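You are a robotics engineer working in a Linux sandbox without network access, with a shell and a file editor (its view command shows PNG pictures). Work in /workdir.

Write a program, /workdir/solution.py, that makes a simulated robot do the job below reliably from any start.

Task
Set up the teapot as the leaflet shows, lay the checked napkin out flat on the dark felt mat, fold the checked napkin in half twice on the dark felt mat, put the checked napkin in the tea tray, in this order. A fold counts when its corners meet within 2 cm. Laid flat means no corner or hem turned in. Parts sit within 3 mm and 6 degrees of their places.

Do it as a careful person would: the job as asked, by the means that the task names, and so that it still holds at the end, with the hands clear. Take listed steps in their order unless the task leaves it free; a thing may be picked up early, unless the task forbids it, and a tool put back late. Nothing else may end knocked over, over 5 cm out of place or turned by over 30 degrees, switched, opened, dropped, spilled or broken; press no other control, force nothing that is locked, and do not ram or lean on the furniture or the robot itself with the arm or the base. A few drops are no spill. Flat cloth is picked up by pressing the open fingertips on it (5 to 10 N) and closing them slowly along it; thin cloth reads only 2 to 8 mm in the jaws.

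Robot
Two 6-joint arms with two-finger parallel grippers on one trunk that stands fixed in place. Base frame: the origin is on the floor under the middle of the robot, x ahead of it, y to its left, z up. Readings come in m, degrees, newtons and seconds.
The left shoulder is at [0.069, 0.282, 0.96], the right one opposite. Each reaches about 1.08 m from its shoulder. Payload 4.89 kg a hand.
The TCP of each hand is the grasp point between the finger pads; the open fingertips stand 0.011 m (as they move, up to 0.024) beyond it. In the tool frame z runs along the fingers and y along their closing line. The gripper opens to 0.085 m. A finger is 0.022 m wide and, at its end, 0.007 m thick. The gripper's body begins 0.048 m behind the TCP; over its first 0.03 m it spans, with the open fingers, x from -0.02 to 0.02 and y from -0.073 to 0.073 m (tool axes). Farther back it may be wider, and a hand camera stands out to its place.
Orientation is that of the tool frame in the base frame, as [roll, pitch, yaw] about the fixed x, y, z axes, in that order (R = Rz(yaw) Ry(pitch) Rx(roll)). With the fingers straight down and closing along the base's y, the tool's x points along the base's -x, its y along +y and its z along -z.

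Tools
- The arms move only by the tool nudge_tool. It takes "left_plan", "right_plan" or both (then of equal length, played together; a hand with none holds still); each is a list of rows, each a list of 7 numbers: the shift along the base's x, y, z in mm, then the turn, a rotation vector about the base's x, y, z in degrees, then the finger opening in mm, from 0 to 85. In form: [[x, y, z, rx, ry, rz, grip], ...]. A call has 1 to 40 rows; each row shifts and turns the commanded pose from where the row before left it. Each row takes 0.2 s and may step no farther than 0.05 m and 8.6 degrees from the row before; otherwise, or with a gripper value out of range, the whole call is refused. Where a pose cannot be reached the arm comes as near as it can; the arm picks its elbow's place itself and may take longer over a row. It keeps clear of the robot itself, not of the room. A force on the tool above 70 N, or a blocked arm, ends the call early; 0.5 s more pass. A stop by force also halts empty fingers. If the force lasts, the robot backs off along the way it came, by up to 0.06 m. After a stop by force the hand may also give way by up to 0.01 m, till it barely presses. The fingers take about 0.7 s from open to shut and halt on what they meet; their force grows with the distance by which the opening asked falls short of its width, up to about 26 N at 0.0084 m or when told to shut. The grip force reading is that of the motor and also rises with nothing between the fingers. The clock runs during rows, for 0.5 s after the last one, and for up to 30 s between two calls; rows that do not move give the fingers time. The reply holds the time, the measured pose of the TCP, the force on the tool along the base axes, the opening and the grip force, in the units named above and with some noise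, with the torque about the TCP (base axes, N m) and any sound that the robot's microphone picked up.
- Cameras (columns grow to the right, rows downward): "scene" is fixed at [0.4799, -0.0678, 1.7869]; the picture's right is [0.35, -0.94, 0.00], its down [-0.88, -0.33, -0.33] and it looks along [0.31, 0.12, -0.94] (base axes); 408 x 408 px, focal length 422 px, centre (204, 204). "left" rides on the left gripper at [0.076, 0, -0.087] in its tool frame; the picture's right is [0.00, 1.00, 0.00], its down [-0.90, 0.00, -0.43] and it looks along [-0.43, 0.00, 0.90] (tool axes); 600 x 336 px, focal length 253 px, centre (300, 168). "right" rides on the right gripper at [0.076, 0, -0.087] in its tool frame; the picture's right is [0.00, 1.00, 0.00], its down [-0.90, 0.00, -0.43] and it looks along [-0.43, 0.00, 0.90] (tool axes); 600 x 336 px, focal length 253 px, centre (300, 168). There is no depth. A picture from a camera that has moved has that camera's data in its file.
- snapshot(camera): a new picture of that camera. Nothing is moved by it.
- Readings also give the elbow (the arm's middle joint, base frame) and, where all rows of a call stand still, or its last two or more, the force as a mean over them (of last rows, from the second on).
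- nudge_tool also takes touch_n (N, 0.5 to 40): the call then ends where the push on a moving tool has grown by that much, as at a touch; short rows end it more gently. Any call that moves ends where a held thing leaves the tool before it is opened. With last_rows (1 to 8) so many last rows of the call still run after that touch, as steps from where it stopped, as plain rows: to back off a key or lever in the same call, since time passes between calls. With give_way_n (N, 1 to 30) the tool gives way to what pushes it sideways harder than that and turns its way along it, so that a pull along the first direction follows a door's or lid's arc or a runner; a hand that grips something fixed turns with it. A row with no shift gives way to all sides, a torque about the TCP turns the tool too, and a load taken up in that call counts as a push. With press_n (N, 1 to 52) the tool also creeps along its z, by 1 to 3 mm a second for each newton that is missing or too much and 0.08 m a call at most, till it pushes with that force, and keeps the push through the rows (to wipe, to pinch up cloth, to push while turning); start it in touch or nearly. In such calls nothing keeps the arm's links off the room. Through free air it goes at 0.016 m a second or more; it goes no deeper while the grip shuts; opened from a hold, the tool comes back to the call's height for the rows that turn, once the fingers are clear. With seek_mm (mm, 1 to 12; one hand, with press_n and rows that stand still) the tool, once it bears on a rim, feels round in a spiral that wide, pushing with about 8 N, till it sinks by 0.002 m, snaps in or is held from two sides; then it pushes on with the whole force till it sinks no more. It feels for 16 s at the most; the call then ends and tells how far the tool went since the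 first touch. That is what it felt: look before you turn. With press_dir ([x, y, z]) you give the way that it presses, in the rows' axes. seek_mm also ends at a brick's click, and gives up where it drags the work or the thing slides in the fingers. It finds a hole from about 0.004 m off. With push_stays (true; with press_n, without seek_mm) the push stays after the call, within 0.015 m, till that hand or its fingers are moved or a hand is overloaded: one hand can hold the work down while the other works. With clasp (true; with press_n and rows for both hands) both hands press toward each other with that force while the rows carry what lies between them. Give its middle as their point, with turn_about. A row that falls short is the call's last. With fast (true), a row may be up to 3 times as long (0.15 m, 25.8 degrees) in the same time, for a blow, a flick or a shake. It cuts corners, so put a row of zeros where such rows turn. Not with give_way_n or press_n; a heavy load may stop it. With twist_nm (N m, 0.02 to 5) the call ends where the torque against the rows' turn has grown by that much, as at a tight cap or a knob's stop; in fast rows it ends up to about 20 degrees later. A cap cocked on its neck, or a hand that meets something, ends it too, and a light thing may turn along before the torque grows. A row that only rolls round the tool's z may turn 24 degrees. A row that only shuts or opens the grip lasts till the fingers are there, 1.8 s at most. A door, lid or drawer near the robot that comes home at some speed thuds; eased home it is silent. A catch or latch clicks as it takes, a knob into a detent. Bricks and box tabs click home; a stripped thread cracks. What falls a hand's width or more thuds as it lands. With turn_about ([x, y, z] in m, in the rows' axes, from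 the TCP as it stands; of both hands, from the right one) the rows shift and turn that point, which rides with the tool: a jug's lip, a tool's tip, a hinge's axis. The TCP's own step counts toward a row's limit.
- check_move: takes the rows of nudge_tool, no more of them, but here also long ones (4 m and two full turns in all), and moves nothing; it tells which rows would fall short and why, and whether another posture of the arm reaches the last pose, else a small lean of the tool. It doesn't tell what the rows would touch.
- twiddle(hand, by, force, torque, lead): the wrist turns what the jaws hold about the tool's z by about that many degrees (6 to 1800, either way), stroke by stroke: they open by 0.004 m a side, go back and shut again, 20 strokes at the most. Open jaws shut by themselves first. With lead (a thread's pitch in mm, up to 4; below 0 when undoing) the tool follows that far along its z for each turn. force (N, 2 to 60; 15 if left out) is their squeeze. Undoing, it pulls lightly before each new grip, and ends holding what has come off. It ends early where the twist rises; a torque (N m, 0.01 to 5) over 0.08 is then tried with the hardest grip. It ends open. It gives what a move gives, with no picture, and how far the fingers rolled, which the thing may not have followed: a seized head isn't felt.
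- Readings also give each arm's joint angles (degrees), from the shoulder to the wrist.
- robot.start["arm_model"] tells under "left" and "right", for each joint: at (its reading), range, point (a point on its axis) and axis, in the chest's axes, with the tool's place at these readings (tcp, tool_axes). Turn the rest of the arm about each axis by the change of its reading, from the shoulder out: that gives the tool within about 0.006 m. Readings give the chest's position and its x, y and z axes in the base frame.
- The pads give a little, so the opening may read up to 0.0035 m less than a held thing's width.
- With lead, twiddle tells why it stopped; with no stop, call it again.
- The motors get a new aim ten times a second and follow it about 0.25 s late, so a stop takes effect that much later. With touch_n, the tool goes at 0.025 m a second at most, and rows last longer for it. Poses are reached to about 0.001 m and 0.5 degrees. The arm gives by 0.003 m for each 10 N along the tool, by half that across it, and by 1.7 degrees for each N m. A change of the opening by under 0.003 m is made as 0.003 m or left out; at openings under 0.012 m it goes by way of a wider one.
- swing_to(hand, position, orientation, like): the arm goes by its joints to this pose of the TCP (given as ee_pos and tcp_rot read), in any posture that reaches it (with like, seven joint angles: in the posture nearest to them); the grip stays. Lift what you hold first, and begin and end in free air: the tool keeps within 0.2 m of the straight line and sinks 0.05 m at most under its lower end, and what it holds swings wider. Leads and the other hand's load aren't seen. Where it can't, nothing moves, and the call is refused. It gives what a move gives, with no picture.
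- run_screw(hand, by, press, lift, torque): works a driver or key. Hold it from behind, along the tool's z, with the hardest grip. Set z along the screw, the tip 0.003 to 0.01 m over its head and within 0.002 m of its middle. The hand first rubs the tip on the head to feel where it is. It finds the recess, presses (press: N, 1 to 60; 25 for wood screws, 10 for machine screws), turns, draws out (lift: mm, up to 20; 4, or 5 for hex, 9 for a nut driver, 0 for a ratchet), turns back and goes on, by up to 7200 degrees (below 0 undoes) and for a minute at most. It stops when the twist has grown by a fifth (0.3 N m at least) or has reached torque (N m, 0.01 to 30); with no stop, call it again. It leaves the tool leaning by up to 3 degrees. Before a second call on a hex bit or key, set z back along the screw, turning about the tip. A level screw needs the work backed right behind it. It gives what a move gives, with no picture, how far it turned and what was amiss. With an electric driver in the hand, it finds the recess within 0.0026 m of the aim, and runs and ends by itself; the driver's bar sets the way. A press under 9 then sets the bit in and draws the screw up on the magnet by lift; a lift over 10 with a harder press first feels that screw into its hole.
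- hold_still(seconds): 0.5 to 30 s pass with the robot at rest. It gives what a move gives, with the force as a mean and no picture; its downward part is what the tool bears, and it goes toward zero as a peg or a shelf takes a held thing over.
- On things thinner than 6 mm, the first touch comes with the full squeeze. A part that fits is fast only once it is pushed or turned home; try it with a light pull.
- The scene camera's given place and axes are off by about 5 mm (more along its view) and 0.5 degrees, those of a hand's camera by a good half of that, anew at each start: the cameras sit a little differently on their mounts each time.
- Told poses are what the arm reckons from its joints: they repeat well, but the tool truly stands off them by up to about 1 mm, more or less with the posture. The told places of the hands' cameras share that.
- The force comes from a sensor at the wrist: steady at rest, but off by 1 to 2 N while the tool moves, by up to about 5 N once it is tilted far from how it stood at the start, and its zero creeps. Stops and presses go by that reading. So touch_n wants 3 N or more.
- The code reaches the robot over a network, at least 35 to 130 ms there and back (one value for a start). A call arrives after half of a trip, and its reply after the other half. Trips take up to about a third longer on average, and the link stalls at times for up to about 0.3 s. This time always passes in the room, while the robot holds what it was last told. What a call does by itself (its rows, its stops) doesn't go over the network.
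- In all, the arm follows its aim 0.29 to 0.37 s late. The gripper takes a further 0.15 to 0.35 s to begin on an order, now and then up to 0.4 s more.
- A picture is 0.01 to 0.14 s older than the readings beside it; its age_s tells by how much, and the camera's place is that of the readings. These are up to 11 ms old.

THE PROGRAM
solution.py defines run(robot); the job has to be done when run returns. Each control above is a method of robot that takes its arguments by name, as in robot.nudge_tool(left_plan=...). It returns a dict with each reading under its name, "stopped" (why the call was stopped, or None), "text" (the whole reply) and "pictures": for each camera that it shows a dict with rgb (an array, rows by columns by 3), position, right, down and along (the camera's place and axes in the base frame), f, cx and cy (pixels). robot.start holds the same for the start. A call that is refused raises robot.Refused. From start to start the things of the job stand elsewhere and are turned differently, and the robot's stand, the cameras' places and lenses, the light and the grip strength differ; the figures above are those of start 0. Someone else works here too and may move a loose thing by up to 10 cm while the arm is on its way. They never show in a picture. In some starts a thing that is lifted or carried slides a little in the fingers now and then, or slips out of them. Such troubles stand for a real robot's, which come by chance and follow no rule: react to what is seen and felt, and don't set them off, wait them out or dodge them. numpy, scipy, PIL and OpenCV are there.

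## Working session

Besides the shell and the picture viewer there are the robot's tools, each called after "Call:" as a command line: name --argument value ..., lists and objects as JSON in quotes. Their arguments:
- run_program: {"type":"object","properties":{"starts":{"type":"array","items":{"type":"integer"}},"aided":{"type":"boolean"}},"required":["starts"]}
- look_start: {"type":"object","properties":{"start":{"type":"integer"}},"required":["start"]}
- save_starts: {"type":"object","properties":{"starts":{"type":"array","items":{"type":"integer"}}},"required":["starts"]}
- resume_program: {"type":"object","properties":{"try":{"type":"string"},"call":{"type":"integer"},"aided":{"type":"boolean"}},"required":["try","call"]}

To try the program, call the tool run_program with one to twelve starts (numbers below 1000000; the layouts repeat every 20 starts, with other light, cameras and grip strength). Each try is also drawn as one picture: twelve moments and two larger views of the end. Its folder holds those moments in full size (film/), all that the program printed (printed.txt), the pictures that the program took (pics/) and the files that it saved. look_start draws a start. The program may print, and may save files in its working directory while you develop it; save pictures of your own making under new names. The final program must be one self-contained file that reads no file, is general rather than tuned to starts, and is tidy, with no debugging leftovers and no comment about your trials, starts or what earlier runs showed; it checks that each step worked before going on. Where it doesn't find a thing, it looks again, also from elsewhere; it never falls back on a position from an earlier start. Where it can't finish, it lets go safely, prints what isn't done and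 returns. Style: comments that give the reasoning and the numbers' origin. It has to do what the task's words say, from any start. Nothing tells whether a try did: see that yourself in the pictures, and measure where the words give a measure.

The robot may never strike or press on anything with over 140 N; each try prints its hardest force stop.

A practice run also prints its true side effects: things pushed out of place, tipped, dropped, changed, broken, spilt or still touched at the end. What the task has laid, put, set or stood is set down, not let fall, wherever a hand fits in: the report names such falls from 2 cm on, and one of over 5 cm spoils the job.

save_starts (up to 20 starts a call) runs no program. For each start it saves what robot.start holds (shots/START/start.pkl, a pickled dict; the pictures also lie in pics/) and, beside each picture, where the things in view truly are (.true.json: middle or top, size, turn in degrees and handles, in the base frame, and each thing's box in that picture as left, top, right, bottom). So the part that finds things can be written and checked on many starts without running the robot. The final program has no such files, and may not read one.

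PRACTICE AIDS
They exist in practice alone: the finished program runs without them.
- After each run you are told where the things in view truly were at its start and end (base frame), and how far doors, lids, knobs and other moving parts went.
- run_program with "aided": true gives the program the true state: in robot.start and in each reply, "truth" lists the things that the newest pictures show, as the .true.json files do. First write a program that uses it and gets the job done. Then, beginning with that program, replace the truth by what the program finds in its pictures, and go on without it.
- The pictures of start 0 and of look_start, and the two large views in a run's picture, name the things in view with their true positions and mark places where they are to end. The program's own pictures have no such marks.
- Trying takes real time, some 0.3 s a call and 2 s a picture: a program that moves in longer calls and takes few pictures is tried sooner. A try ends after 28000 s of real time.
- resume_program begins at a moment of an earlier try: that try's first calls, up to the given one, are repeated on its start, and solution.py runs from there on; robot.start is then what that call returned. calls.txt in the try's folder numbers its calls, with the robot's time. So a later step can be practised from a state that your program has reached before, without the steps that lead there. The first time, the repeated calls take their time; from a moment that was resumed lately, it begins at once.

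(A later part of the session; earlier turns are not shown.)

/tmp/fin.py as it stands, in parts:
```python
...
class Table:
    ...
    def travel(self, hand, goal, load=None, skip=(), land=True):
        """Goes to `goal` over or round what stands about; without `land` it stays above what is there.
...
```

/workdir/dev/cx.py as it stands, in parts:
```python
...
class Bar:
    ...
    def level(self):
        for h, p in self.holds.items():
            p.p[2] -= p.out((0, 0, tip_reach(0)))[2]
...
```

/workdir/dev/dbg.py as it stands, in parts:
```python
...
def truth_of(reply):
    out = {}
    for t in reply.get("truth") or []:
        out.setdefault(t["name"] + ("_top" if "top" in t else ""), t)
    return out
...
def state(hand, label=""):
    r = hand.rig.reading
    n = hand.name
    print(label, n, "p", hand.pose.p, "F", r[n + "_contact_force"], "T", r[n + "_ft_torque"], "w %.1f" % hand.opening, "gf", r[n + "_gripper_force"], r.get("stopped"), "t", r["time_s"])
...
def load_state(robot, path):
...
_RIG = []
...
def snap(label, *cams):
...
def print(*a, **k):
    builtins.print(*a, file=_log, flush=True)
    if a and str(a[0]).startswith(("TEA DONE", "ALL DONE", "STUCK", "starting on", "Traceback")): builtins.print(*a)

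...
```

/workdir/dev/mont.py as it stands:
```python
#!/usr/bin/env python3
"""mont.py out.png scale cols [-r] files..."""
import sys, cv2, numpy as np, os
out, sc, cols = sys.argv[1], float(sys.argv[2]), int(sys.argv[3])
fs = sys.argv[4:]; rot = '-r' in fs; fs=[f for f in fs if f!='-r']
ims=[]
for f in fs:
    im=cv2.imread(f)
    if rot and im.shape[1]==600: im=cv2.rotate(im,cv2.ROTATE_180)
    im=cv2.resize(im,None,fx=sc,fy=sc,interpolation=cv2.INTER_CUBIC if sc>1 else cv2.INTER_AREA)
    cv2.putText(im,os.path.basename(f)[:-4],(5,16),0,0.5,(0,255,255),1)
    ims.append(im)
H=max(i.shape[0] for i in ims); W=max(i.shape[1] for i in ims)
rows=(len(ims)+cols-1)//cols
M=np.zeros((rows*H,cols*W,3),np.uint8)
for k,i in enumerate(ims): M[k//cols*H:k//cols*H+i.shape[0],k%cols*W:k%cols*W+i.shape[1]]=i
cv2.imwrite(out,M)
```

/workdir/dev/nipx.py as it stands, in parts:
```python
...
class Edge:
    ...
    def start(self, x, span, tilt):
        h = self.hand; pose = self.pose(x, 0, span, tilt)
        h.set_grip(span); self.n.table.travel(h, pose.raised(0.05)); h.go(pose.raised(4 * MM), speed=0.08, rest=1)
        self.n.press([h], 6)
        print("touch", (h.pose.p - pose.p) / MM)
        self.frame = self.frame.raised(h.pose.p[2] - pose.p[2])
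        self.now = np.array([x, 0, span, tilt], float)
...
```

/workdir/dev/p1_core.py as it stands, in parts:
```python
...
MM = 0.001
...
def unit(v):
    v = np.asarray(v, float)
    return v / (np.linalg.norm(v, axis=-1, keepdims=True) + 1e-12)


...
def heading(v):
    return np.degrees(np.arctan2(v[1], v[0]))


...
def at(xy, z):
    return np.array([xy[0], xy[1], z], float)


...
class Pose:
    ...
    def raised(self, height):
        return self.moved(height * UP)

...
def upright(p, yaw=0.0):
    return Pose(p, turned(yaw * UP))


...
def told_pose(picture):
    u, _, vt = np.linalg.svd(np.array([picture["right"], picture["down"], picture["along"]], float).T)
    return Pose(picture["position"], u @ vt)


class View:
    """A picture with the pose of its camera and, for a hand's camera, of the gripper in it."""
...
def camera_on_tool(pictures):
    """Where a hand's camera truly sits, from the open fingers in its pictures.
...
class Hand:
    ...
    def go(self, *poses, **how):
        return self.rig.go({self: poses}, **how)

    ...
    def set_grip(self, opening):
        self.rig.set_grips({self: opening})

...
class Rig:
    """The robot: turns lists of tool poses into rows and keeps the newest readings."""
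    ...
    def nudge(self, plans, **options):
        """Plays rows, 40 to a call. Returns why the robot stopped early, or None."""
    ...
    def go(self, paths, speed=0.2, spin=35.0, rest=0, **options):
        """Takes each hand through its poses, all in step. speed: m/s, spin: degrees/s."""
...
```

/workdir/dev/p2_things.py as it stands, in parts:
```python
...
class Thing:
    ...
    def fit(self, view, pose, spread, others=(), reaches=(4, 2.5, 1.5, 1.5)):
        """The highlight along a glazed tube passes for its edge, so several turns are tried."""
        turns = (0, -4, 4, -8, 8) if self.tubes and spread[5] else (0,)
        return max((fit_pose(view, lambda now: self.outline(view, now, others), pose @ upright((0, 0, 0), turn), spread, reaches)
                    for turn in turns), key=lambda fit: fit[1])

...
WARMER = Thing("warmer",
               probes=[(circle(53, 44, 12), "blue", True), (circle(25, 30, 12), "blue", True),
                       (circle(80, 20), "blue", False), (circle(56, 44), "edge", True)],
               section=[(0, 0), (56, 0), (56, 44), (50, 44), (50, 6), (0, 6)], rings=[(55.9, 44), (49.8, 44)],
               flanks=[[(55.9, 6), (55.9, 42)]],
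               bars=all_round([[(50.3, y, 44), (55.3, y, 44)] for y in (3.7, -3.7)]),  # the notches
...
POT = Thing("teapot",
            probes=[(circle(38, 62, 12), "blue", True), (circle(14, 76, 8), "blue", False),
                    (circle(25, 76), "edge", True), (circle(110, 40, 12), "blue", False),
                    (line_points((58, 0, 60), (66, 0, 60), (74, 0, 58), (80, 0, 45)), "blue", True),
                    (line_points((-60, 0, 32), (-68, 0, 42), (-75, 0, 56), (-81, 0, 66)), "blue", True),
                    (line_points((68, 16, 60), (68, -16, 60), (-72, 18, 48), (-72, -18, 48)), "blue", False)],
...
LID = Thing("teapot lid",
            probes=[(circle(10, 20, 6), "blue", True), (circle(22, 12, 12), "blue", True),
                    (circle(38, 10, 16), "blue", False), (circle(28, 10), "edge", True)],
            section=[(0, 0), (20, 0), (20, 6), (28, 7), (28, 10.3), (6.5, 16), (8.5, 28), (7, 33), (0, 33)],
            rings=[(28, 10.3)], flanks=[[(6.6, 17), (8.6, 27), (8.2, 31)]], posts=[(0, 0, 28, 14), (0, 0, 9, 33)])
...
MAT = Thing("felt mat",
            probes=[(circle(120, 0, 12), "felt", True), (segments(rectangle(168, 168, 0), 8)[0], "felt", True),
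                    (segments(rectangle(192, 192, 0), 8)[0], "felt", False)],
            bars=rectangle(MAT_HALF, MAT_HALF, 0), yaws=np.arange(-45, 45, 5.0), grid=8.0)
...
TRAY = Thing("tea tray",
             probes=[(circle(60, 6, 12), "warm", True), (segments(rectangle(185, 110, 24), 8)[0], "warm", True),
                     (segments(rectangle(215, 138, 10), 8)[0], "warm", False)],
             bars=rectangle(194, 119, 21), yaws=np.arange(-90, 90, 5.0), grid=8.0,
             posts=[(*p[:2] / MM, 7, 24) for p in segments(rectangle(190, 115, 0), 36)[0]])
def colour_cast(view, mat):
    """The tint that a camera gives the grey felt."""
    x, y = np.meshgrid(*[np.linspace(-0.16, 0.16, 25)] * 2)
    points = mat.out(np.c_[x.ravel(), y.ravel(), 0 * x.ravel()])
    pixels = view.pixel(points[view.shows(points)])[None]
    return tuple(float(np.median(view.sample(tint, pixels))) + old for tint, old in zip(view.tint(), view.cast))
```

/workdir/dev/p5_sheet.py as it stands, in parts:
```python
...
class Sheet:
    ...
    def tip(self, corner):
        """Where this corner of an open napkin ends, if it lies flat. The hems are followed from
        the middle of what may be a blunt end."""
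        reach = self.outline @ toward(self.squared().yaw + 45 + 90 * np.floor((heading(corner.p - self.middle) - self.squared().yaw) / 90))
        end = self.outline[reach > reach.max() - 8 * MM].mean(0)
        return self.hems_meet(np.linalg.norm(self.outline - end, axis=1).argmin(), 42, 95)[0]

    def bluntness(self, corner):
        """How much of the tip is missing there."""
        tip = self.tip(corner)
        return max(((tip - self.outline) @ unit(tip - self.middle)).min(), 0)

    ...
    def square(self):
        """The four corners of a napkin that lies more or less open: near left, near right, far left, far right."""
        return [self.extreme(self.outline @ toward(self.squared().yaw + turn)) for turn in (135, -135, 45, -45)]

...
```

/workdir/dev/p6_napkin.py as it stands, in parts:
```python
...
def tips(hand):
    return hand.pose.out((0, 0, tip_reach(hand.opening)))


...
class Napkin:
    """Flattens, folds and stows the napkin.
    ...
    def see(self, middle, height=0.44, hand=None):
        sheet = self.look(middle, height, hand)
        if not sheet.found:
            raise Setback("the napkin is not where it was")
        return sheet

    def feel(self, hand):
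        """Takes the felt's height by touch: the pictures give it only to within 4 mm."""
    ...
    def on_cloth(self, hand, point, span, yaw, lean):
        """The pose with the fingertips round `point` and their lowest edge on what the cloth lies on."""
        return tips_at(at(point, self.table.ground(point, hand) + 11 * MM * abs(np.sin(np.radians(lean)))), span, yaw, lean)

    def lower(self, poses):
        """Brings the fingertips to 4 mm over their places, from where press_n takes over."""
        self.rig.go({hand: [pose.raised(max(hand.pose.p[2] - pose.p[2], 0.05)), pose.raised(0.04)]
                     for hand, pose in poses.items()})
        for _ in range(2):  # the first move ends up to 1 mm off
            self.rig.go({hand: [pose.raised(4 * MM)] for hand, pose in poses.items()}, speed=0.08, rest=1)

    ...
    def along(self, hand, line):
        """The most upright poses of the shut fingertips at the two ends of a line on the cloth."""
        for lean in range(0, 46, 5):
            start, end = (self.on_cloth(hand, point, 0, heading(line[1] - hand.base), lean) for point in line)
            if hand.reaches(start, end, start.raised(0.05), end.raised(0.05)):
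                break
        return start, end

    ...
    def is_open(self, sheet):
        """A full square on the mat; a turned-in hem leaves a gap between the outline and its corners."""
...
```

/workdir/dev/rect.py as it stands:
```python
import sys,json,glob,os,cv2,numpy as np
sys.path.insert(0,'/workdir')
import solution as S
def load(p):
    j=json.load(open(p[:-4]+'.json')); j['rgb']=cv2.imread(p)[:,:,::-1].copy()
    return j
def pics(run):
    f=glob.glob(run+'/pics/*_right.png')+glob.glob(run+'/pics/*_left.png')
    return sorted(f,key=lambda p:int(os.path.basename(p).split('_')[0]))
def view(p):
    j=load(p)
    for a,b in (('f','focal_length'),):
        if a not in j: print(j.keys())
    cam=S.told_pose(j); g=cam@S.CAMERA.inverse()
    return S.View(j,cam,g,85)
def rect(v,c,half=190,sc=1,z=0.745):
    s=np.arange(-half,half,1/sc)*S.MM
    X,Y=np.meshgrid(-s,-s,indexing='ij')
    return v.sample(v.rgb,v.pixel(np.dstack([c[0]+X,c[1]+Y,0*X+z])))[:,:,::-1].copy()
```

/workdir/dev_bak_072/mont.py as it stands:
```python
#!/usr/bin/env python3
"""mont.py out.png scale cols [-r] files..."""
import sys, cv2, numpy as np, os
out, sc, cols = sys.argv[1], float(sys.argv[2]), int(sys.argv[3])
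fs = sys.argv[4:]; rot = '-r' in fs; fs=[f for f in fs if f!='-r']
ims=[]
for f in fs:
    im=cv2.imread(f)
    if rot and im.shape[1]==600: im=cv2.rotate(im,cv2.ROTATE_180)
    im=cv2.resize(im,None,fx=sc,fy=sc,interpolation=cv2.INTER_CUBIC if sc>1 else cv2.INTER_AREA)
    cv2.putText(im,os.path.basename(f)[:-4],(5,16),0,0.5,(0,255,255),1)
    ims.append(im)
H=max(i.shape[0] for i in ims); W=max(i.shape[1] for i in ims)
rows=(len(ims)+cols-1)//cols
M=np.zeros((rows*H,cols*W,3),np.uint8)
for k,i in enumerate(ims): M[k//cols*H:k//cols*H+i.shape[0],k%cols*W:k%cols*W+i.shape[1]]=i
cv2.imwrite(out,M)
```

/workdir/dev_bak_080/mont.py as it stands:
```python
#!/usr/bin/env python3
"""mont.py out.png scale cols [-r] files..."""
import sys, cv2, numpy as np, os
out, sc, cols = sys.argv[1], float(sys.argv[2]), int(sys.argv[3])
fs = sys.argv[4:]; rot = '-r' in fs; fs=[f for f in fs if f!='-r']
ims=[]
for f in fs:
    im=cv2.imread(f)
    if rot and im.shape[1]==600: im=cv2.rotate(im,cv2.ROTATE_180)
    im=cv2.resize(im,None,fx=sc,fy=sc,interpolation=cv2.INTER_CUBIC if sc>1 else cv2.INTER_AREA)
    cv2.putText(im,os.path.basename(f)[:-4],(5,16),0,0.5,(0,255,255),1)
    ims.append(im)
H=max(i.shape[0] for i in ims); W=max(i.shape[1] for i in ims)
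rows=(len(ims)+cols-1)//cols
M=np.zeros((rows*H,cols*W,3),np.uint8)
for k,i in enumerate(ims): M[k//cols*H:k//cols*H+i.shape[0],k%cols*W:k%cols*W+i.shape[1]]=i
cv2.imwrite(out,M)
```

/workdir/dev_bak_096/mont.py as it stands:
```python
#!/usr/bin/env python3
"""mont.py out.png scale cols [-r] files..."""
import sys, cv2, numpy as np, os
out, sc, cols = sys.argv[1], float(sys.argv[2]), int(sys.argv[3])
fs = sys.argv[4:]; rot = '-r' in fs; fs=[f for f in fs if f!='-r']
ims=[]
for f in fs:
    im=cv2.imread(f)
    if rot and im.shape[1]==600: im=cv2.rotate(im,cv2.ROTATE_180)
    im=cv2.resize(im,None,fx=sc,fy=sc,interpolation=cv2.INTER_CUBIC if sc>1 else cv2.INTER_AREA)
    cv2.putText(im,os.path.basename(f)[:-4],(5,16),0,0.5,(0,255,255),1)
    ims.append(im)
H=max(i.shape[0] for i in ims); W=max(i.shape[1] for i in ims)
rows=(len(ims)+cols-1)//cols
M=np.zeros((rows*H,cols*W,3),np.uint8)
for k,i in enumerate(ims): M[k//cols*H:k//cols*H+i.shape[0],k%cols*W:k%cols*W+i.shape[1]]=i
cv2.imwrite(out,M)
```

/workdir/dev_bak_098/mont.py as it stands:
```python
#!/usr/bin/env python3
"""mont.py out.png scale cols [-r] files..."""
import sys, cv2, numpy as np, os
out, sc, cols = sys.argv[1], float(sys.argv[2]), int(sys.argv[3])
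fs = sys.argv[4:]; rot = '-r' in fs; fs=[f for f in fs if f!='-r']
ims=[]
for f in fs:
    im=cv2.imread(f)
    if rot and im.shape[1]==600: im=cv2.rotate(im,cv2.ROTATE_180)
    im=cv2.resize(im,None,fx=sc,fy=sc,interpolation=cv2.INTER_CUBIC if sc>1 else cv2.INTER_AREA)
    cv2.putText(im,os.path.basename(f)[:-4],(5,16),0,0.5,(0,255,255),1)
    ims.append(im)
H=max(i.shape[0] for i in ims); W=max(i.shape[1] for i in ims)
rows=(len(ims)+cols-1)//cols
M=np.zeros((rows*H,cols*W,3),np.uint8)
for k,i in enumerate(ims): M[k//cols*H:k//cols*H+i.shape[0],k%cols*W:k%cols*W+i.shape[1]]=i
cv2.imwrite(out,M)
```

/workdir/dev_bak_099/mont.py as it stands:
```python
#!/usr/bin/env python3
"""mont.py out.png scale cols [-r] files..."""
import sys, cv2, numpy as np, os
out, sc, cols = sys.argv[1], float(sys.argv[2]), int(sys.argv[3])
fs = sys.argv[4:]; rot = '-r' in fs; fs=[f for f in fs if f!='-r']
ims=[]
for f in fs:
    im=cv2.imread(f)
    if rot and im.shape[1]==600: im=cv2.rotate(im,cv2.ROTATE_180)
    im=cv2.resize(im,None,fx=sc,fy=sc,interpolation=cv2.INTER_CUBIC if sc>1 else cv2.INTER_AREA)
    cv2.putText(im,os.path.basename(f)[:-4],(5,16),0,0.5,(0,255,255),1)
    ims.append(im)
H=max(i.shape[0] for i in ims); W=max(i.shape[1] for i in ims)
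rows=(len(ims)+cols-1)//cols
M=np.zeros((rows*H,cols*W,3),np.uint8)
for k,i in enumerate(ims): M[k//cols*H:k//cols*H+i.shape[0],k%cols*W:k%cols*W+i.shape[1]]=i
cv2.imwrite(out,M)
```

View /workdir/v/a.png

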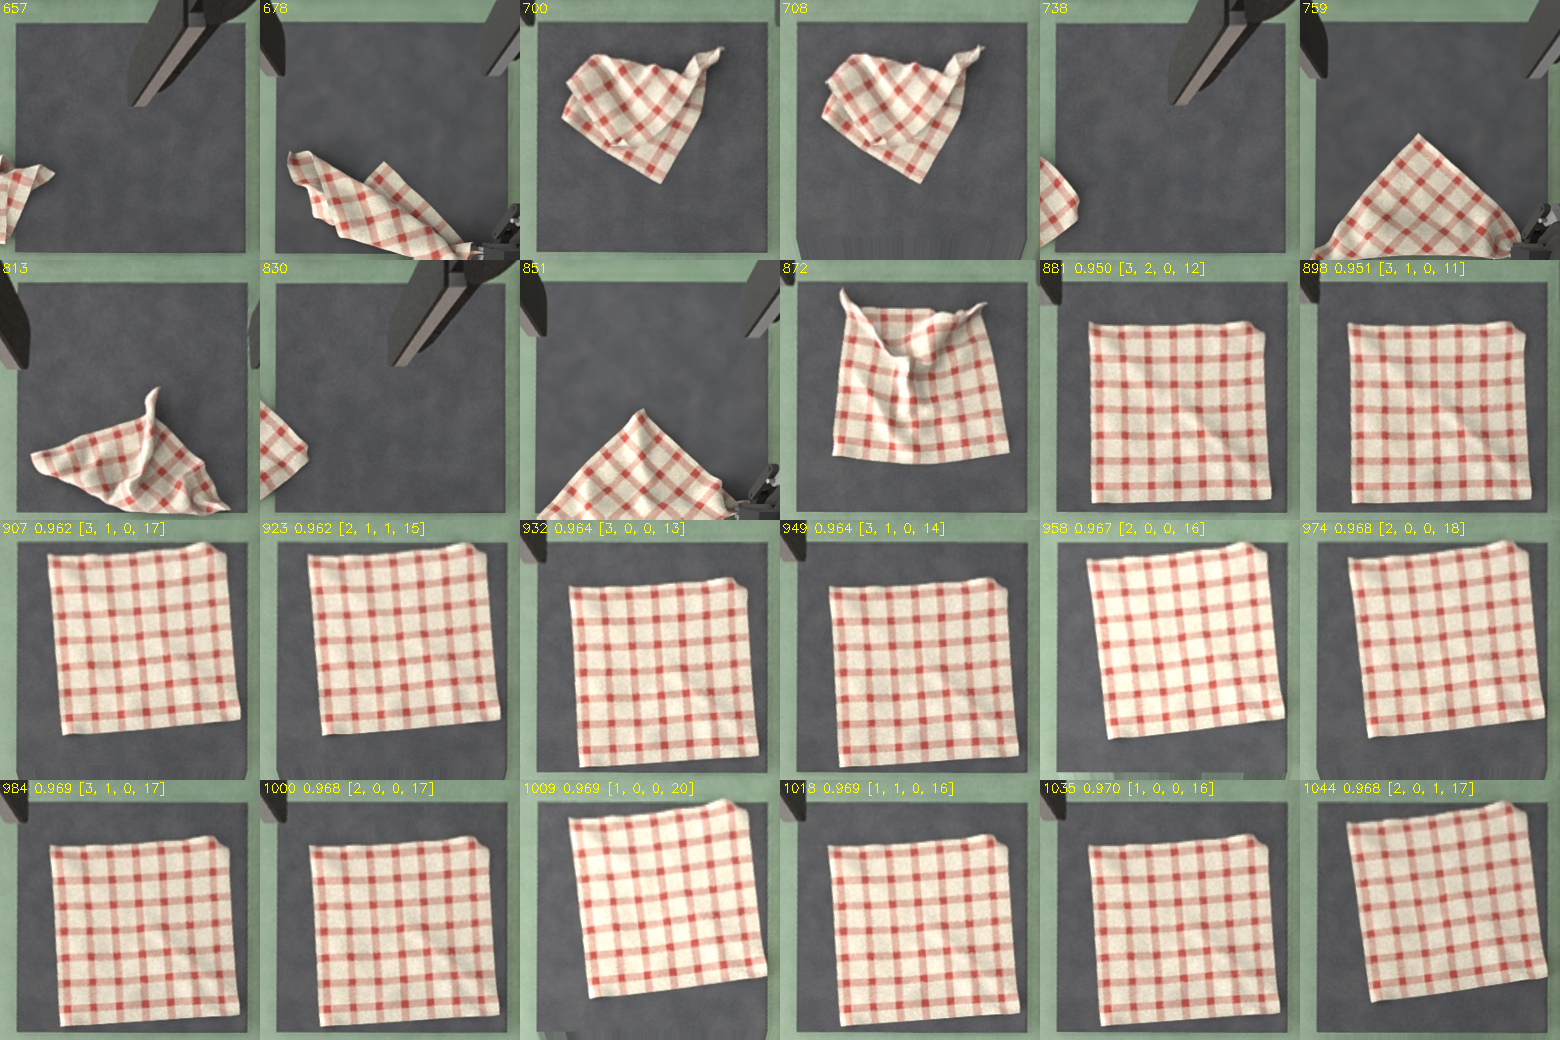

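View /workdir/v/b.png

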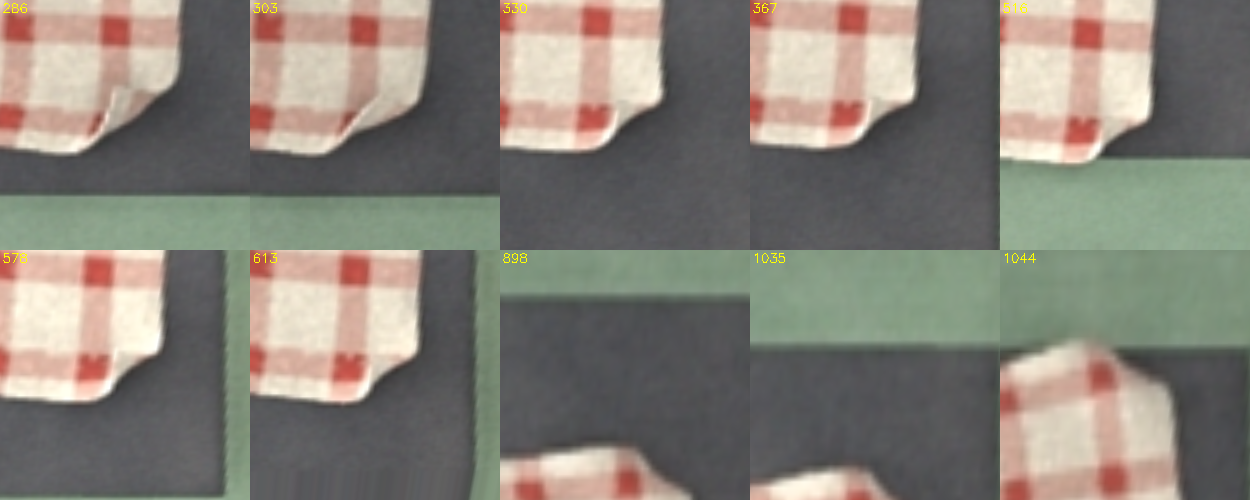

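```bash
cd /workdir/dev; ls -lt --time-style=+%H:%M e*.py | head -8; for f in e13.py e14.py e15.py; do echo "== $f"; cat $f | head -60; done; cat e8.py mk.sh; ls ../runs | tail -60 | tr '\n' ' '
```

```text
-rw-r--r-- 1 agent agent  622 01:21 e8.py
-rw-r--r-- 1 agent agent  269 23:56 e15.py
-rw-r--r-- 1 agent agent 1577 23:52 e14.py
-rw-r--r-- 1 agent agent  622 23:26 e13.py
-rw-r--r-- 1 agent agent  311 21:33 e12.py
-rw-r--r-- 1 agent agent  860 21:21 e11.py
-rw-r--r-- 1 agent agent 1139 19:04 e10.py
-rw-r--r-- 1 agent agent  392 17:02 e9.py
== e13.py
def run(robot):
    import traceback
    try:
        table, rig, L, R, n = begin(robot, "082_start110")
        table.level[L], table.level[R] = 0.74236, 0.74404
        sheet = n.see(n.mat.p + (-0.03, -0.01, 0))
        corner = sheet.square()[2]; print("blunt", sheet.bluntness(corner))
        n.unroll(L, sheet, corner)
        sheet = n.see(sheet.middle); n.is_open(sheet)
        sheet = n.see(n.smooth(sheet, 1)); n.is_open(sheet)
        corners = sheet.square()
        n.sweep(sheet, corners[2:])
        sheet = n.see(sheet.middle); n.is_open(sheet)
    except Exception:
        print(traceback.format_exc())
== e14.py
def run(robot):
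    import traceback
    try:
        table, rig, L, R, n = begin(robot, "082_start110")
        table.level[L], table.level[R] = 0.74236, 0.74404
        sheet = n.see(n.mat.p + (-0.03, -0.01, 0))
        corner = sheet.square()[2]; depth = sheet.bluntness(corner); print("blunt", depth)
        tip = sheet.tip(corner); inward = unit(sheet.middle - tip)
        hand = L
        table.park(R)
        for span, press in (55, 9), (60, 10), (50, 10):
            pose = n.pinch_pose(hand, tip + (2 * depth + 0.034) * inward, heading(inward), span)
            table.travel(hand, pose.raised(0.08))
            ok = n.pinch({hand: pose}, span, press)
            print("pinch", ok, hand.opening)
            if ok: break
            n.let_go(hand)
        snap("pinched", "left")
        p0 = hand.pose
        n.carry({hand: [p0.moved(0.02 * inward).raised(0.06), p0.moved(0.03 * inward).raised(0.1)]}, speed=0.08)
        snap("up", "scene"); print(K(rig))
        # the loose tip is drawn over the felt, trailing
        n.carry({hand: [p0.moved(0.02 * inward).raised(0.05), p0.moved(0.045 * inward).raised(0.02), p0.moved(0.06 * inward).raised(0.008)]}, speed=0.06)
        snap("down", "scene"); print(K(rig))
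        n.carry({hand: [p0.moved(0.03 * inward).raised(0.02), p0.raised(0.01)]}, speed=0.06)
        snap("back", "scene"); print(K(rig))
        n.let_go(hand, opening=22)
        sheet = n.see(sheet.middle); n.is_open(sheet)
        sheet = n.see(n.smooth(sheet, 1)); n.is_open(sheet)
    except Exception:
        print(traceback.format_exc())
== e15.py
def run(robot):
    import traceback
    try:
        table, rig, L, R, n = begin(robot, "082_start110")
        table.level[L], table.level[R] = 0.74236, 0.74404
        n.stubborn = True
        n.flatten()
    except Exception:
        print(traceback.format_exc())
class TimeUp(BaseException): pass
_nudge = Rig.nudge
LIMIT = 930
def _limited(self, plans, **o):
    if self.reading["time_s"] > LIMIT: raise TimeUp()
    return _nudge(self, plans, **o)
Rig.nudge = _limited
_finish = Napkin.finish
def _fin(self):
    save_state(self.table)
    print("TEA DONE", self.rig.reading["time_s"])
    _finish(self)
    print("ALL DONE", self.rig.reading["time_s"])
Napkin.finish = _fin
_safe = let_go_safely
def let_go_safely(table):
    import traceback
    print(traceback.format_exc()); _safe(table)
_run = run
def run(robot):
    try: _run(robot)
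    except TimeUp: print("STUCK TimeUp()")
#!/bin/bash
# mk.sh extra.py ... : solution.py = parts + extras
cd /workdir/dev
cat p[0-9]_*.py "$@" > ../solution.py
python -m py_compile ../solution.py && wc -l ../solution.py
084_start102 085_start102 086_start102 087_start102 088_start102 089_start102 090_start102 091_start102 092_start110 093_start110 094_start110 095_start110 096_start112 096_start113 096_start114 096_start115 096_start116 096_start117 096_start118 096_start119 096_start122 096_start124 096_start126 096_start129 097_start200 097_start201 097_start203 097_start204 097_start207 097_start209 097_start211 097_start213 097_start214 097_start215 097_start217 097_start218 098_start220 098_start221 098_start223 098_start224 098_start227 098_start231 098_start233 098_start234 098_start235 098_start236 098_start237 098_start238 099_start300 099_start301 099_start302 099_start303 099_start304 099_start305 099_start306 099_start307 099_start308 099_start309 099_start310 099_start311 
```

Call:
save_starts --starts '[305]'

```text
shots/305: start.pkl, pics/000_scene.true.json, pics/000_right.true.json, pics/000_left.true.json
```

```bash
cd /workdir; grep -n snapshot runs/099_start305/calls.txt | sed -n 40,62p; sed -n '/^def begin/,/^def [a-z]*(/p' dev/dbg.py; sed -n '/^def K(/,/^def /p' dev/dbg.py; sed -n '/^def snap(/,/^def /p' dev/dbg.py; ls runs/099_start305/pics | grep png | sort -n | tr '\n' ' ' | cut -c1-900; cat dev/f20.py; cd dev; python f20.py | head -20
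```

```text
167:167 313.6 s snapshot
179:179 345.9 s snapshot
182:182 351.5 s snapshot
185:185 355.5 s snapshot
198:198 387.0 s snapshot
202:202 392.5 s snapshot
218:218 430.9 s snapshot
222:222 439.7 s snapshot
239:239 478.0 s snapshot
248:248 497.6 s snapshot
264:264 529.1 s snapshot
273:273 553.4 s snapshot
289:289 588.6 s snapshot
298:298 608.1 s snapshot
307:307 632.6 s snapshot
323:323 666.6 s snapshot
332:332 687.4 s snapshot
341:341 710.1 s snapshot
357:357 744.4 s snapshot
366:366 765.0 s snapshot
375:375 787.6 s snapshot
380:380 797.6 s snapshot
383:383 802.0 s snapshot
def snap(label, *cams):
    rig = _RIG[1]
    for cam in cams or ("scene",):
        _seen[0] += 1; name = "%02d%s" % (_seen[0], label)
        r = rig.robot.snapshot(camera=cam)
        im = r["pictures"][cam]["rgb"][:, :, ::-1]
        if cam == "scene": im = cv2.resize(im[90:330, 70:310], (400, 400), interpolation=cv2.INTER_CUBIC)
        else: im = im[::-1, ::-1][:, 100:500]
        cv2.imwrite(name + ".png", im)
        t = truth_of(r).get("checked napkin")
        if t and "own_corners" in t and cam == (cams or ("scene",))[0]:
            print(name, "t", rig.reading["time_s"], "open", t["lies_open"], "K", (np.array(t["own_corners"]) * 1000).round().astype(int).tolist(), "tips", [(tips(h) * 1000).round().astype(int).tolist() for h in rig.hands], "w", [round(h.opening, 1) for h in rig.hands])
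import builtins, sys
_log = open("log.txt", "w") if __name__ != "lib" and "lib" not in sys.modules else sys.stdout
def print(*a, **k):
000_left.png 000_right.png 000_scene.png 002_scene.png 003_scene.png 005_left.png 008_left.png 012_right.png 014_right.png 016_scene.png 017_scene.png 021_right.png 024_scene.png 028_right.png 038_right.png 041_right.png 052_right.png 054_scene.png 058_right.png 067_right.png 071_right.png 082_right.png 084_scene.png 087_right.png 097_right.png 101_right.png 109_right.png 112_scene.png 115_left.png 120_right.png 127_right.png 131_right.png 143_right.png 146_scene.png 149_right.png 158_right.png 162_right.png 172_right.png 174_scene.png 177_right.png 186_right.png 188_right.png 197_right.png 211_scene.png 214_left.png 217_left.png 232_right.png 236_right.png 254_left.png 258_left.png 276_right.png 286_right.png 303_right.png 313_right.png 330_right.png 340_right.png 350_right.png 367_right.png 376_right.png 386_right.png 403_right.png 412_right.png 422_right.png 427_scene.png 430_right.pn
import glob,re,ast,numpy as np
for d in sorted(glob.glob('/workdir/runs/098_*')):
    L=open(d+'/log.txt').read().split('\n'); hist=[]; tip=None
    for i,l in enumerate(L):
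        m=re.match(r'(\d+)(\w+) t ([\d.]+) .*?K (\[\[.*?\]\])',l)
        if m: K=np.array(ast.literal_eval(m[4]),float); hist.append((m[1]+m[2],K))
        if l.startswith('tip '): tip=len(hist)-1; sh=[]
        if tip is not None and l.startswith('shut'): sh+= re.findall(r"', ([\d.]+)",l)
        if l.startswith('flat?') and tip is not None:
            b=re.findall(r'\[.*?\]',l)[1].replace(' ','')
            D=int(np.argmax(K[:,:2]@(-1,-1))); B=(D+2)%4
            rel=lambda k:str((k[D]-k[B]).astype(int).tolist()).replace(' ','')
            print(d[-12:-9],d[-3:],hist[tip][0],'b',b,'zD %d'%(K[D,2]-744),'| D-B hang',rel(hist[tip-2][1]),'laid',rel(hist[tip][1]),'zB %d zD %d'%(hist[tip][1][B,2]-744,hist[tip][1][D,2]-744),sh,'hangz %d %d'%(hist[tip-2][1][B,2]-744,hist[tip-2][1][D,2]-744))
            tip=None
098 220 07look b [1,11,0,0] zD 11 | D-B hang [-23,6,-2] laid [-19,8,-2] zB 1 zD -1 ['0.0', '2.0'] hangz 47 45
098 223 07look b [1,1,0,0] zD 3 | D-B hang [-47,-4,-5] laid [2,2,-7] zB 7 zD 0 ['2.1'] hangz 48 43
098 224 07look b [0,13,0,0] zD 11 | D-B hang [-38,-1,-8] laid [-21,-4,-13] zB 12 zD -1 ['5.9', '6.2', '2.3'] hangz 57 49
098 224 28look b [0,11,0,0] zD 11 | D-B hang [-25,16,9] laid [-7,13,-12] zB 11 zD -1 ['2.0'] hangz 37 46
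098 227 07look b [1,10,0,0] zD 11 | D-B hang [-38,-1,-6] laid [-15,-2,-15] zB 14 zD -1 ['1.6'] hangz 49 43
098 227 30look b [0,1,0,0] zD 0 | D-B hang [-6,1,-6] laid [2,1,-6] zB 8 zD 2 ['2.0'] hangz 39 33
098 231 07look b [4,1,0,0] zD 1 | D-B hang [-15,1,12] laid [-6,0,-10] zB 10 zD 0 ['2.0'] hangz 35 47
098 231 34look b [0,3,0,0] zD 0 | D-B hang [1,33,-12] laid [0,28,0] zB 0 zD 0 ['2.3'] hangz 57 45
098 233 07look b [3,10,0,0] zD 12 | D-B hang [-24,-1,27] laid [-58,2,0] zB 0 zD 0 ['2.0'] hangz 39 66
098 234 07look b [4,0,0,0] zD 4 | D-B hang [-33,-20,22] laid [-20,-19,-3] zB 3 zD 0 ['2.0'] hangz 31 53
098 234 38look b [0,22,0,0] zD 15 | D-B hang [-32,2,37] laid [-65,-14,-8] zB 8 zD 0 ['1.5', '2.0'] hangz 39 76
098 235 07look b [1,2,0,0] zD 4 | D-B hang [-32,-6,-9] laid [14,-8,-12] zB 12 zD 0 ['1.5', '2.1'] hangz 53 44
098 235 31look b [1,3,0,0] zD 0 | D-B hang [-3,0,-3] laid [-7,-4,-4] zB 4 zD 0 ['2.1'] hangz 47 44
098 236 17look b [4,2,14,0] zD 5 | D-B hang [-40,-50,-7] laid [0,-60,-3] zB 3 zD 0 ['1.6'] hangz 77 70
098 237 13look b [0,3,9,0] zD 2 | D-B hang [-9,-14,-3] laid [6,-16,-4] zB 4 zD 0 ['1.6'] hangz 26 23
098 238 07look b [0,13,4,0] zD 11 | D-B hang [-31,4,3] laid [-23,6,-19] zB 18 zD -1 ['2.0'] hangz 40 43
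```

```bash
cd /workdir/dev; grep -n "def begin" -A12 *.py | head -30; grep -n "def K(" -A5 *.py | head; cat > g3.py <<'EOF'
from rect import *
import pickle
st=pickle.load(open('/workdir/shots/305/start.pkl','rb'))
run='/workdir/runs/099_start305/pics/'
class Stub: start=st
rig=S.Rig(Stub)
out={}
mat0=S.upright((0.828,-0.03,0.743))
for hand,ns in ((rig.left,('005','008')),(rig.right,('012','014'))):
    ps=[st['pictures'][hand.name]]+[load(run+n+'_'+hand.name+'.png') for n in ns]
    hand.mount,share=S.camera_on_tool(ps)
    views=[hand.view(p) for p in ps[1:]]
    fits=[S.MAT.fit(v,mat0,(15,15,5,0,0,3),reaches=(12,8,4,2,1.5,1.5))[0] for v in views]
    mat=S.upright(np.mean([f.p for f in fits],axis=0),fits[0].yaw)
    cast=S.colour_cast(views[0],mat)
    out[hand.name]=(hand.mount.p,hand.mount.R,cast,mat.p[2],85.0 if hand.name=='right' else 0.0)
    print(share,mat.p,mat.yaw,cast)
j=load(run+'002_scene.png'); cast=S.colour_cast(S.View(j,S.told_pose(j)),mat)
I=np.eye(3); W=np.array([0.971,-0.36,0.745])
place={S.MAT.name:(mat.p,mat.R),S.TRAY.name:(np.array([0.843,-0.36,0.74]),I),S.WARMER.name:(W,I),S.POT.name:(W+(0,0,0.0495),S.upright(W,-90).R),S.LID.name:(W+(0,0,0.128),I)}
os.makedirs('/workdir/st305',exist_ok=True)
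pickle.dump(dict(start=st,cast=cast,hands=out,place=place,shift=np.zeros(3),front=mat.p[0]-0.215),open('/workdir/st305/state.pkl','wb'))
EOF
python g3.py; grep -n "TRAY = " -A8 p2_things.py; python - <<'EOF'
import pickle
d=pickle.load(open('/workdir/runs/098_start233/state.pkl','rb')); print({k:(v[0],v[1][0]) for k,v in d['place'].items()})
EOF
```

```text
cx.py:52:def begin(robot):
cx.py-53-    table = load_state(robot, "/workdir/runs/009_start1/state.pkl"); rig = table.rig
cx.py-54-    for h in rig.hands: h.grip = min(85, round(h.opening))
cx.py-55-    return table, rig, rig.left, rig.right
cx.py-56-O = np.zeros(3)
cx.py-57-def tips(h): return h.pose.out((0, 0, tip_reach(h.opening)))
cx.py-58-class Bar:
cx.py-59-    def __init__(self, table, hands, yaw):
cx.py-60-        self.table, self.rig = table, table.rig
cx.py-61-        self.frame = upright(np.mean([tips(h) for h in hands], 0), yaw)
cx.py-62-        self.holds = {h: self.frame.inverse() @ h.pose for h in hands}
cx.py-63-    def level(self):
cx.py-64-        for h, p in self.holds.items():
--
cy.py:1:def begin(robot, run):
cy.py-2-    table = load_state(robot, "/workdir/runs/%s/state.pkl" % run); rig = table.rig
cy.py-3-    for h in rig.hands: h.grip = min(85, round(h.opening)) if h.opening > 6 else 0
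cy.py-4-    _RIG[:] = [None, rig]
cy.py-5-    return table, rig, rig.left, rig.right, Napkin(table)
cy.py-6-def K(rig):
cy.py-7-    return np.array(truth_of(rig.robot.snapshot(camera="scene"))["checked napkin"]["own_corners"])
cy.py:6:def K(rig):
cy.py-7-    return np.array(truth_of(rig.robot.snapshot(camera="scene"))["checked napkin"]["own_corners"])
0.9444444444444444 [ 0.82745166 -0.03044651  0.74151188] -0.24774484430278576 (-0.011485325172543526, 0.02323073148727417)
0.9833333333333333 [ 0.82754268 -0.03185782  0.74147239] -0.06895925210419235 (-0.006960608996450901, 0.031131111085414886)
220:TRAY = Thing("tea tray",
221-             probes=[(circle(60, 6, 12), "warm", True), (segments(rectangle(185, 110, 24), 8)[0], "warm", True),
222-                     (segments(rectangle(215, 138, 10), 8)[0], "warm", False)],
223-             bars=rectangle(194, 119, 21), yaws=np.arange(-90, 90, 5.0), grid=8.0,
224-             posts=[(*p[:2] / MM, 7, 24) for p in segments(rectangle(190, 115, 0), 36)[0]])
225-
226-
227-def colour_cast(view, mat):
228-    """The tint that a camera gives the grey felt."""
{'felt mat': (array([ 0.82842891, -0.03140381,  0.74212066]), array([0.99999221, 0.00394711, 0.        ])), 'tea tray': (array([ 0.83863139, -0.35884241,  0.74      ]), array([0.9999496 , 0.01004029, 0.        ])), 'warmer': (array([ 0.97103621, -0.36074155,  0.74675723]), array([0.99999586, 0.00287671, 0.        ])), 'tealight glass': (array([ 0.97042559, -0.36030368,  0.75367338]), array([0.92990894, 0.36774361, 0.0058304 ])), 'tealight': (array([ 0.97094521, -0.36005065,  0.75545936]), array([ 0.22892208,  0.97342824, -0.00566881])), 'warmer cross': (array([ 0.97000659, -0.36081264,  0.78206794]), array([0.99993665, 0.00503932, 0.01006524])), 'teapot': (array([ 0.97079793, -0.3601504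 ,  0.79706723]), array([-0.01420136,  0.99986788,  0.00790891])), 'tea infuser': (array([ 0.97126835, -0.36093021,  0.82129186]), array([ 0.97267891,  0.23198415, -0.00889352])), 'teapot lid': (array([ 0.97088613, -0.36126868,  0.87573371]), array([ 0.96301209,  0.2693461 , -0.00777178]))}
```

```bash
cd /workdir/dev; cat cy.py | head -20; cat > e16.py <<'EOF'
def start305(robot):
    table = load_state(robot, "/workdir/st305/state.pkl"); rig = table.rig
    for h in rig.hands: h.grip = min(85, round(h.opening)) if h.opening > 6 else 0
    _RIG[:] = [None, rig]
    return table, rig, rig.left, rig.right, Napkin(table)
def tipstate(rig, label):
    k = np.array(truth_of(rig.robot.snapshot(camera="scene"))["checked napkin"]["own_corners"]) * 1000
    d = int(np.argmax(k[:, :2] @ (-1, -1)))
    print(label, "t %.0f" % rig.reading["time_s"], "tip", k[d].round().tolist(), "diag %.0f" % np.linalg.norm((k[d] - k[(d + 2) % 4])[:2]), "other %.0f" % np.linalg.norm(k[(d + 1) % 4] - k[(d + 3) % 4]))
def run(robot):
    import traceback
    try:
        table, rig, L, R, n = start305(robot)
        n.feel(R); table.level[R] -= 0.001; print("level", table.level[R])
        sheet = n.see(n.mat.p + (-0.02, 0, 0))
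        corner = sheet.square()[1]; tip = sheet.tip(corner); inward = unit(sheet.middle - tip)
        print("flat tip", tip, sheet.bluntness(corner)); tipstate(rig, "start")
        R.grip = 0
        for end, force, rows, yaw in (12, 3, 9, None), (12, 3, 40, None), (12, 12, 10, None), (22, 12, 10, None), (16, 12, 10, 45), (6, 12, 10, None), (14, 25, 40, None), (24, 25, 40, None):
            line = tip + 45 * MM * inward, tip + end * MM * inward
            path = [p.raised(4 * MM) for p in (n.along(R, line) if yaw is None else [n.on_cloth(R, q, 0, yaw, 0) for q in line])]
            n.lower({R: path[0]})
            rig.go({R: path}, speed=0.025, rest=1)
            tipstate(rig, "  swept")
            rig.nudge({R: [[0] * 7] * rows}, press_n=force, press_dir=[0, 0, -1])
            print("  F", rig.reading["right_contact_force"], tips(R)); tipstate(rig, "  pressed")
            R.go(path[1].raised(0.05), speed=0.1, rest=3)
            tipstate(rig, "%s %s N %s rows %s" % (end, force, rows, yaw))
            snap("iron", "right")
        sheet = n.see(sheet.middle); n.is_open(sheet)
    except Exception:
        print(traceback.format_exc())
EOF
./mk.sh dbg.py e16.py
```

```text
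def begin(robot, run):
    table = load_state(robot, "/workdir/runs/%s/state.pkl" % run); rig = table.rig
    for h in rig.hands: h.grip = min(85, round(h.opening)) if h.opening > 6 else 0
    _RIG[:] = [None, rig]
    return table, rig, rig.left, rig.right, Napkin(table)
def K(rig):
    return np.array(truth_of(rig.robot.snapshot(camera="scene"))["checked napkin"]["own_corners"])
2289 ../solution.py
```

Call:
resume_program --try "099_start305" --call 273 --aided true

```text
start 305: the program ran to its end; ended at 680 s after 93 calls; force stops 0; side effects: none; picture: runs/101_start305/film.png
truly, at the start (base frame, m): tealight glass middle [0.698, -0.155, 0.749], turned 68.0 degrees; tealight middle [0.727, -0.084, 0.751], turned -179.0 degrees; warmer cross middle [0.779, 0.058, 0.75], turned -91.0 degrees; teapot middle [0.927, 0.021, 0.781], turned -106.0 degrees; tea infuser middle [0.808, -0.121, 0.773], turned -174.0 degrees; teapot lid middle [0.928, -0.162, 0.759], turned -149.0 degrees; checked napkin middle [0.785, 0.303, 0.759], its own corners [[0.717, 0.389, 0.766], [0.751, 0.278, 0.743], [0.798, 0.203, 0.741], [0.827, 0.344, 0.742]], 28% lying open; dark felt mat top [0.828, -0.03, 0.743], turned 180.0 degrees; tea tray top [0.843, -0.36, 0.746], turned 180.0 degrees; tea tray middle [0.843, -0.36, 0.752], turned -90.0 degrees; tea warmer middle [0.971, -0.36, 0.768], turned -90.0 degrees
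truly, at the end (base frame, m): tealight glass middle [0.97, -0.361, 0.758], turned 50.0 degrees; tealight middle [0.97, -0.361, 0.764], turned 173.0 degrees; warmer cross middle [0.97, -0.361, 0.789], turned -90.0 degrees; teapot middle [0.971, -0.36, 0.834], turned -90.0 degrees; tea infuser middle [0.971, -0.361, 0.852], turned 168.0 degrees; teapot lid middle [0.972, -0.361, 0.891], turned -162.0 degrees; checked napkin middle [0.835, -0.034, 0.744], its own corners [[0.967, -0.18, 0.748], [0.983, 0.093, 0.745], [0.707, 0.114, 0.744], [0.706, -0.15, 0.764]], 100% lying open; dark felt mat top [0.828, -0.03, 0.743], turned 180.0 degrees; tea tray top [0.843, -0.36, 0.746], turned 180.0 degrees
```

```bash
cd /workdir; cat runs/101_start305/log.txt | cut -c1-170 | grep -v iron; ls runs/101_start305/*.png; python dev/mont.py /workdir/v/a.png 0.7 5 runs/101_start305/[0-9]*.png
```

```text
feel right 741.472 744.276 0.0
level 0.7437760165606438
01look t 570.2 open 0.98 top 0.76 K [[981, -168, 748], [993, 105, 745], [717, 122, 744], [732, -132, 760]] near 273.0 all 392.0
flat tip [ 0.7048 -0.1531  0.7458] 0.018850669987398174
start t 570 tip [732.0, -132.0, 760.0] diag 353 other 392
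  swept t 579 tip [711.0, -146.0, 745.0] diag 368 other 391
  F [-1.3, 0.6, 2.4] [ 0.7141 -0.1453  0.7444]
  pressed t 581 tip [711.0, -145.0, 744.0] diag 368 other 391
12 3 N 9 rows None t 583 tip [715.0, -143.0, 755.0] diag 363 other 391
  swept t 589 tip [702.0, -152.0, 757.0] diag 379 other 391
  F [-1.2, 0.0, 2.6] [ 0.7142 -0.1449  0.7441]
  pressed t 598 tip [702.0, -152.0, 754.0] diag 379 other 391
12 3 N 40 rows None t 600 tip [710.0, -146.0, 764.0] diag 369 other 391
  swept t 606 tip [699.0, -153.0, 761.0] diag 381 other 392
  F [-4.9, -1.1, 12.7] [ 0.7135 -0.1449  0.7442]
  pressed t 609 tip [697.0, -156.0, 754.0] diag 385 other 392
12 12 N 10 rows None t 611 tip [710.0, -146.0, 764.0] diag 368 other 392
  swept t 617 tip [710.0, -146.0, 764.0] diag 368 other 392
  F [-4.2, -0.7, 12.4] [ 0.7217 -0.138   0.7441]
  pressed t 619 tip [710.0, -147.0, 764.0] diag 369 other 392
22 12 N 10 rows None t 621 tip [710.0, -146.0, 764.0] diag 368 other 392
  swept t 628 tip [707.0, -151.0, 762.0] diag 374 other 392
  F [-4.4, -1.0, 12.8] [ 0.7167 -0.1419  0.7442]
  pressed t 630 tip [698.0, -155.0, 754.0] diag 383 other 392
16 12 N 10 rows 45 t 632 tip [710.0, -146.0, 764.0] diag 368 other 392
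  swept t 639 tip [695.0, -157.0, 761.0] diag 381 other 392
  F [-4.1, -0.5, 12.8] [ 0.7093 -0.1488  0.744 ]
  pressed t 642 tip [693.0, -160.0, 754.0] diag 385 other 392
6 12 N 10 rows None t 644 tip [706.0, -150.0, 764.0] diag 368 other 392
  swept t 650 tip [705.0, -151.0, 764.0] diag 370 other 392
  F [-8.2, -2.3, 26.0] [ 0.7155 -0.1439  0.744 ]
  pressed t 658 tip [694.0, -159.0, 754.0] diag 383 other 392
14 25 N 40 rows None t 660 tip [706.0, -150.0, 764.0] diag 368 other 392
  swept t 666 tip [706.0, -150.0, 764.0] diag 368 other 392
  F [-8.6, -1.9, 24.7] [ 0.7222 -0.1374  0.744 ]
  pressed t 675 tip [706.0, -150.0, 764.0] diag 368 other 392
24 25 N 40 rows None t 676 tip [706.0, -150.0, 764.0] diag 368 other 392
10look t 679.9 open 1.0 top 0.764 K [[967, -180, 748], [983, 93, 745], [707, 114, 744], [706, -150, 764]] near 273.0 all 392.0
flat? 0.969 0.008 True [95, 0, 94, 92] [0, 15, 0, 0] 0
runs/101_start305/01look.png
runs/101_start305/02iron.png
runs/101_start305/03iron.png
runs/101_start305/04iron.png
runs/101_start305/05iron.png
runs/101_start305/06iron.png
runs/101_start305/07iron.png
runs/101_start305/08iron.png
runs/101_start305/09iron.png
runs/101_start305/10look.png
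runs/101_start305/film.png
```

View /workdir/v/a.png

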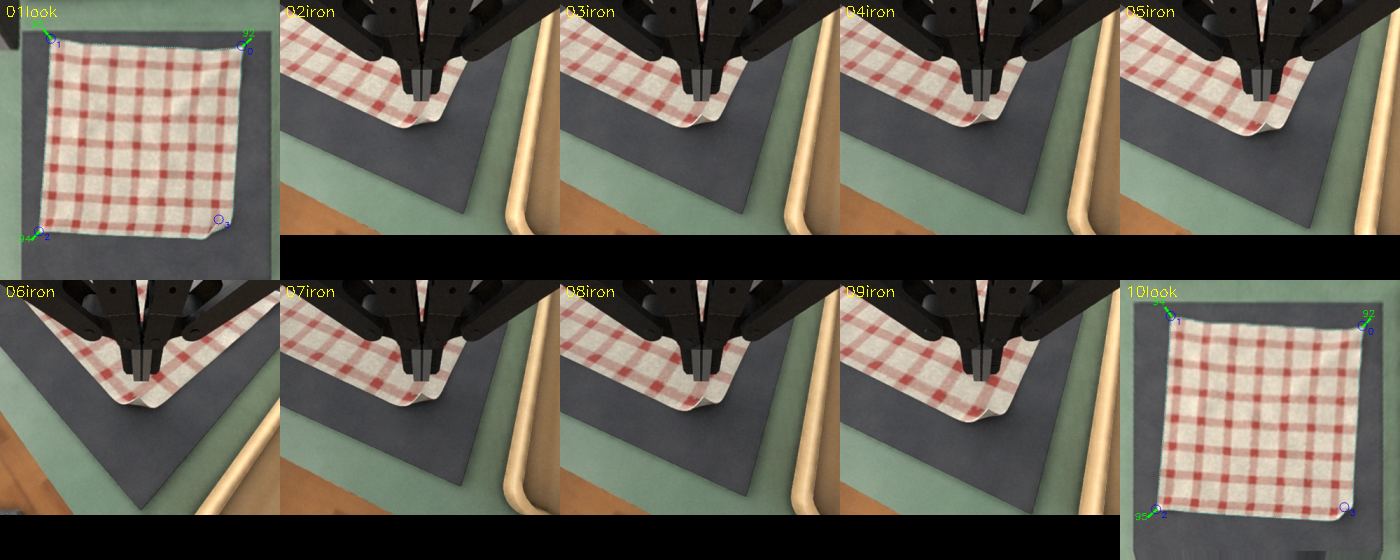

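```bash
cd /workdir/dev; python - <<'EOF'
s=open('e16.py').read()
open('e16b.py','w').write(s[:s.index('def run')]+'''
def truetip(rig):
    k = np.array(truth_of(rig.robot.snapshot(camera="scene"))["checked napkin"]["own_corners"])
    d = int(np.argmax(k[:, :2] @ (-1, -1)))
    a, b, c = k[(d + 1) % 4], k[(d + 3) % 4], k[(d + 2) % 4]
    return at(a + b - c, 0.745), unit(at(2 * c - a - b, 0))
''')
EOF
cat > e17.py <<'EOF'
def run(robot):
    import traceback
    try:
        table, rig, L, R, n = start305(robot)
        table.level[R] = 0.7438
        R.set_grip(18)
        for start, end, span, height, force in (60, 13, 18, 5, 4), (60, 13, 18, 5, 4), (45, 8, 0, 4, 3), (60, 20, 30, 5, 4), (60, 10, 18, 5, 10):
            tip, inward = truetip(rig); print("true", tip)
            R.set_grip(span)
            path = [n.on_cloth(R, tip + q * MM * inward, span, heading(inward) - 90, 0).raised(height * MM) for q in (start, end)]
            table.travel(R, path[0].raised(0.04))
            R.go(path[0], speed=0.08, rest=1)
            rig.go({R: path}, speed=0.025, rest=1)
            tipstate(rig, "  swept")
            rig.nudge({R: [[0] * 6 + [span]] * 7}, press_n=force, press_dir=[0, 0, -1])
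            print("  F", rig.reading["right_contact_force"], tips(R)); tipstate(rig, "  pressed")
            R.go(path[1].raised(0.04), speed=0.1, rest=3)
            tipstate(rig, "end %s span %s h %s F %s" % (end, span, height, force))
        sheet = n.see(n.mat.p); n.is_open(sheet); print(sheet.tip(sheet.square()[1]), truetip(rig))
    except Exception:
        print(traceback.format_exc())
EOF
./mk.sh dbg.py e16b.py e17.py
```

```text
2293 ../solution.py
```

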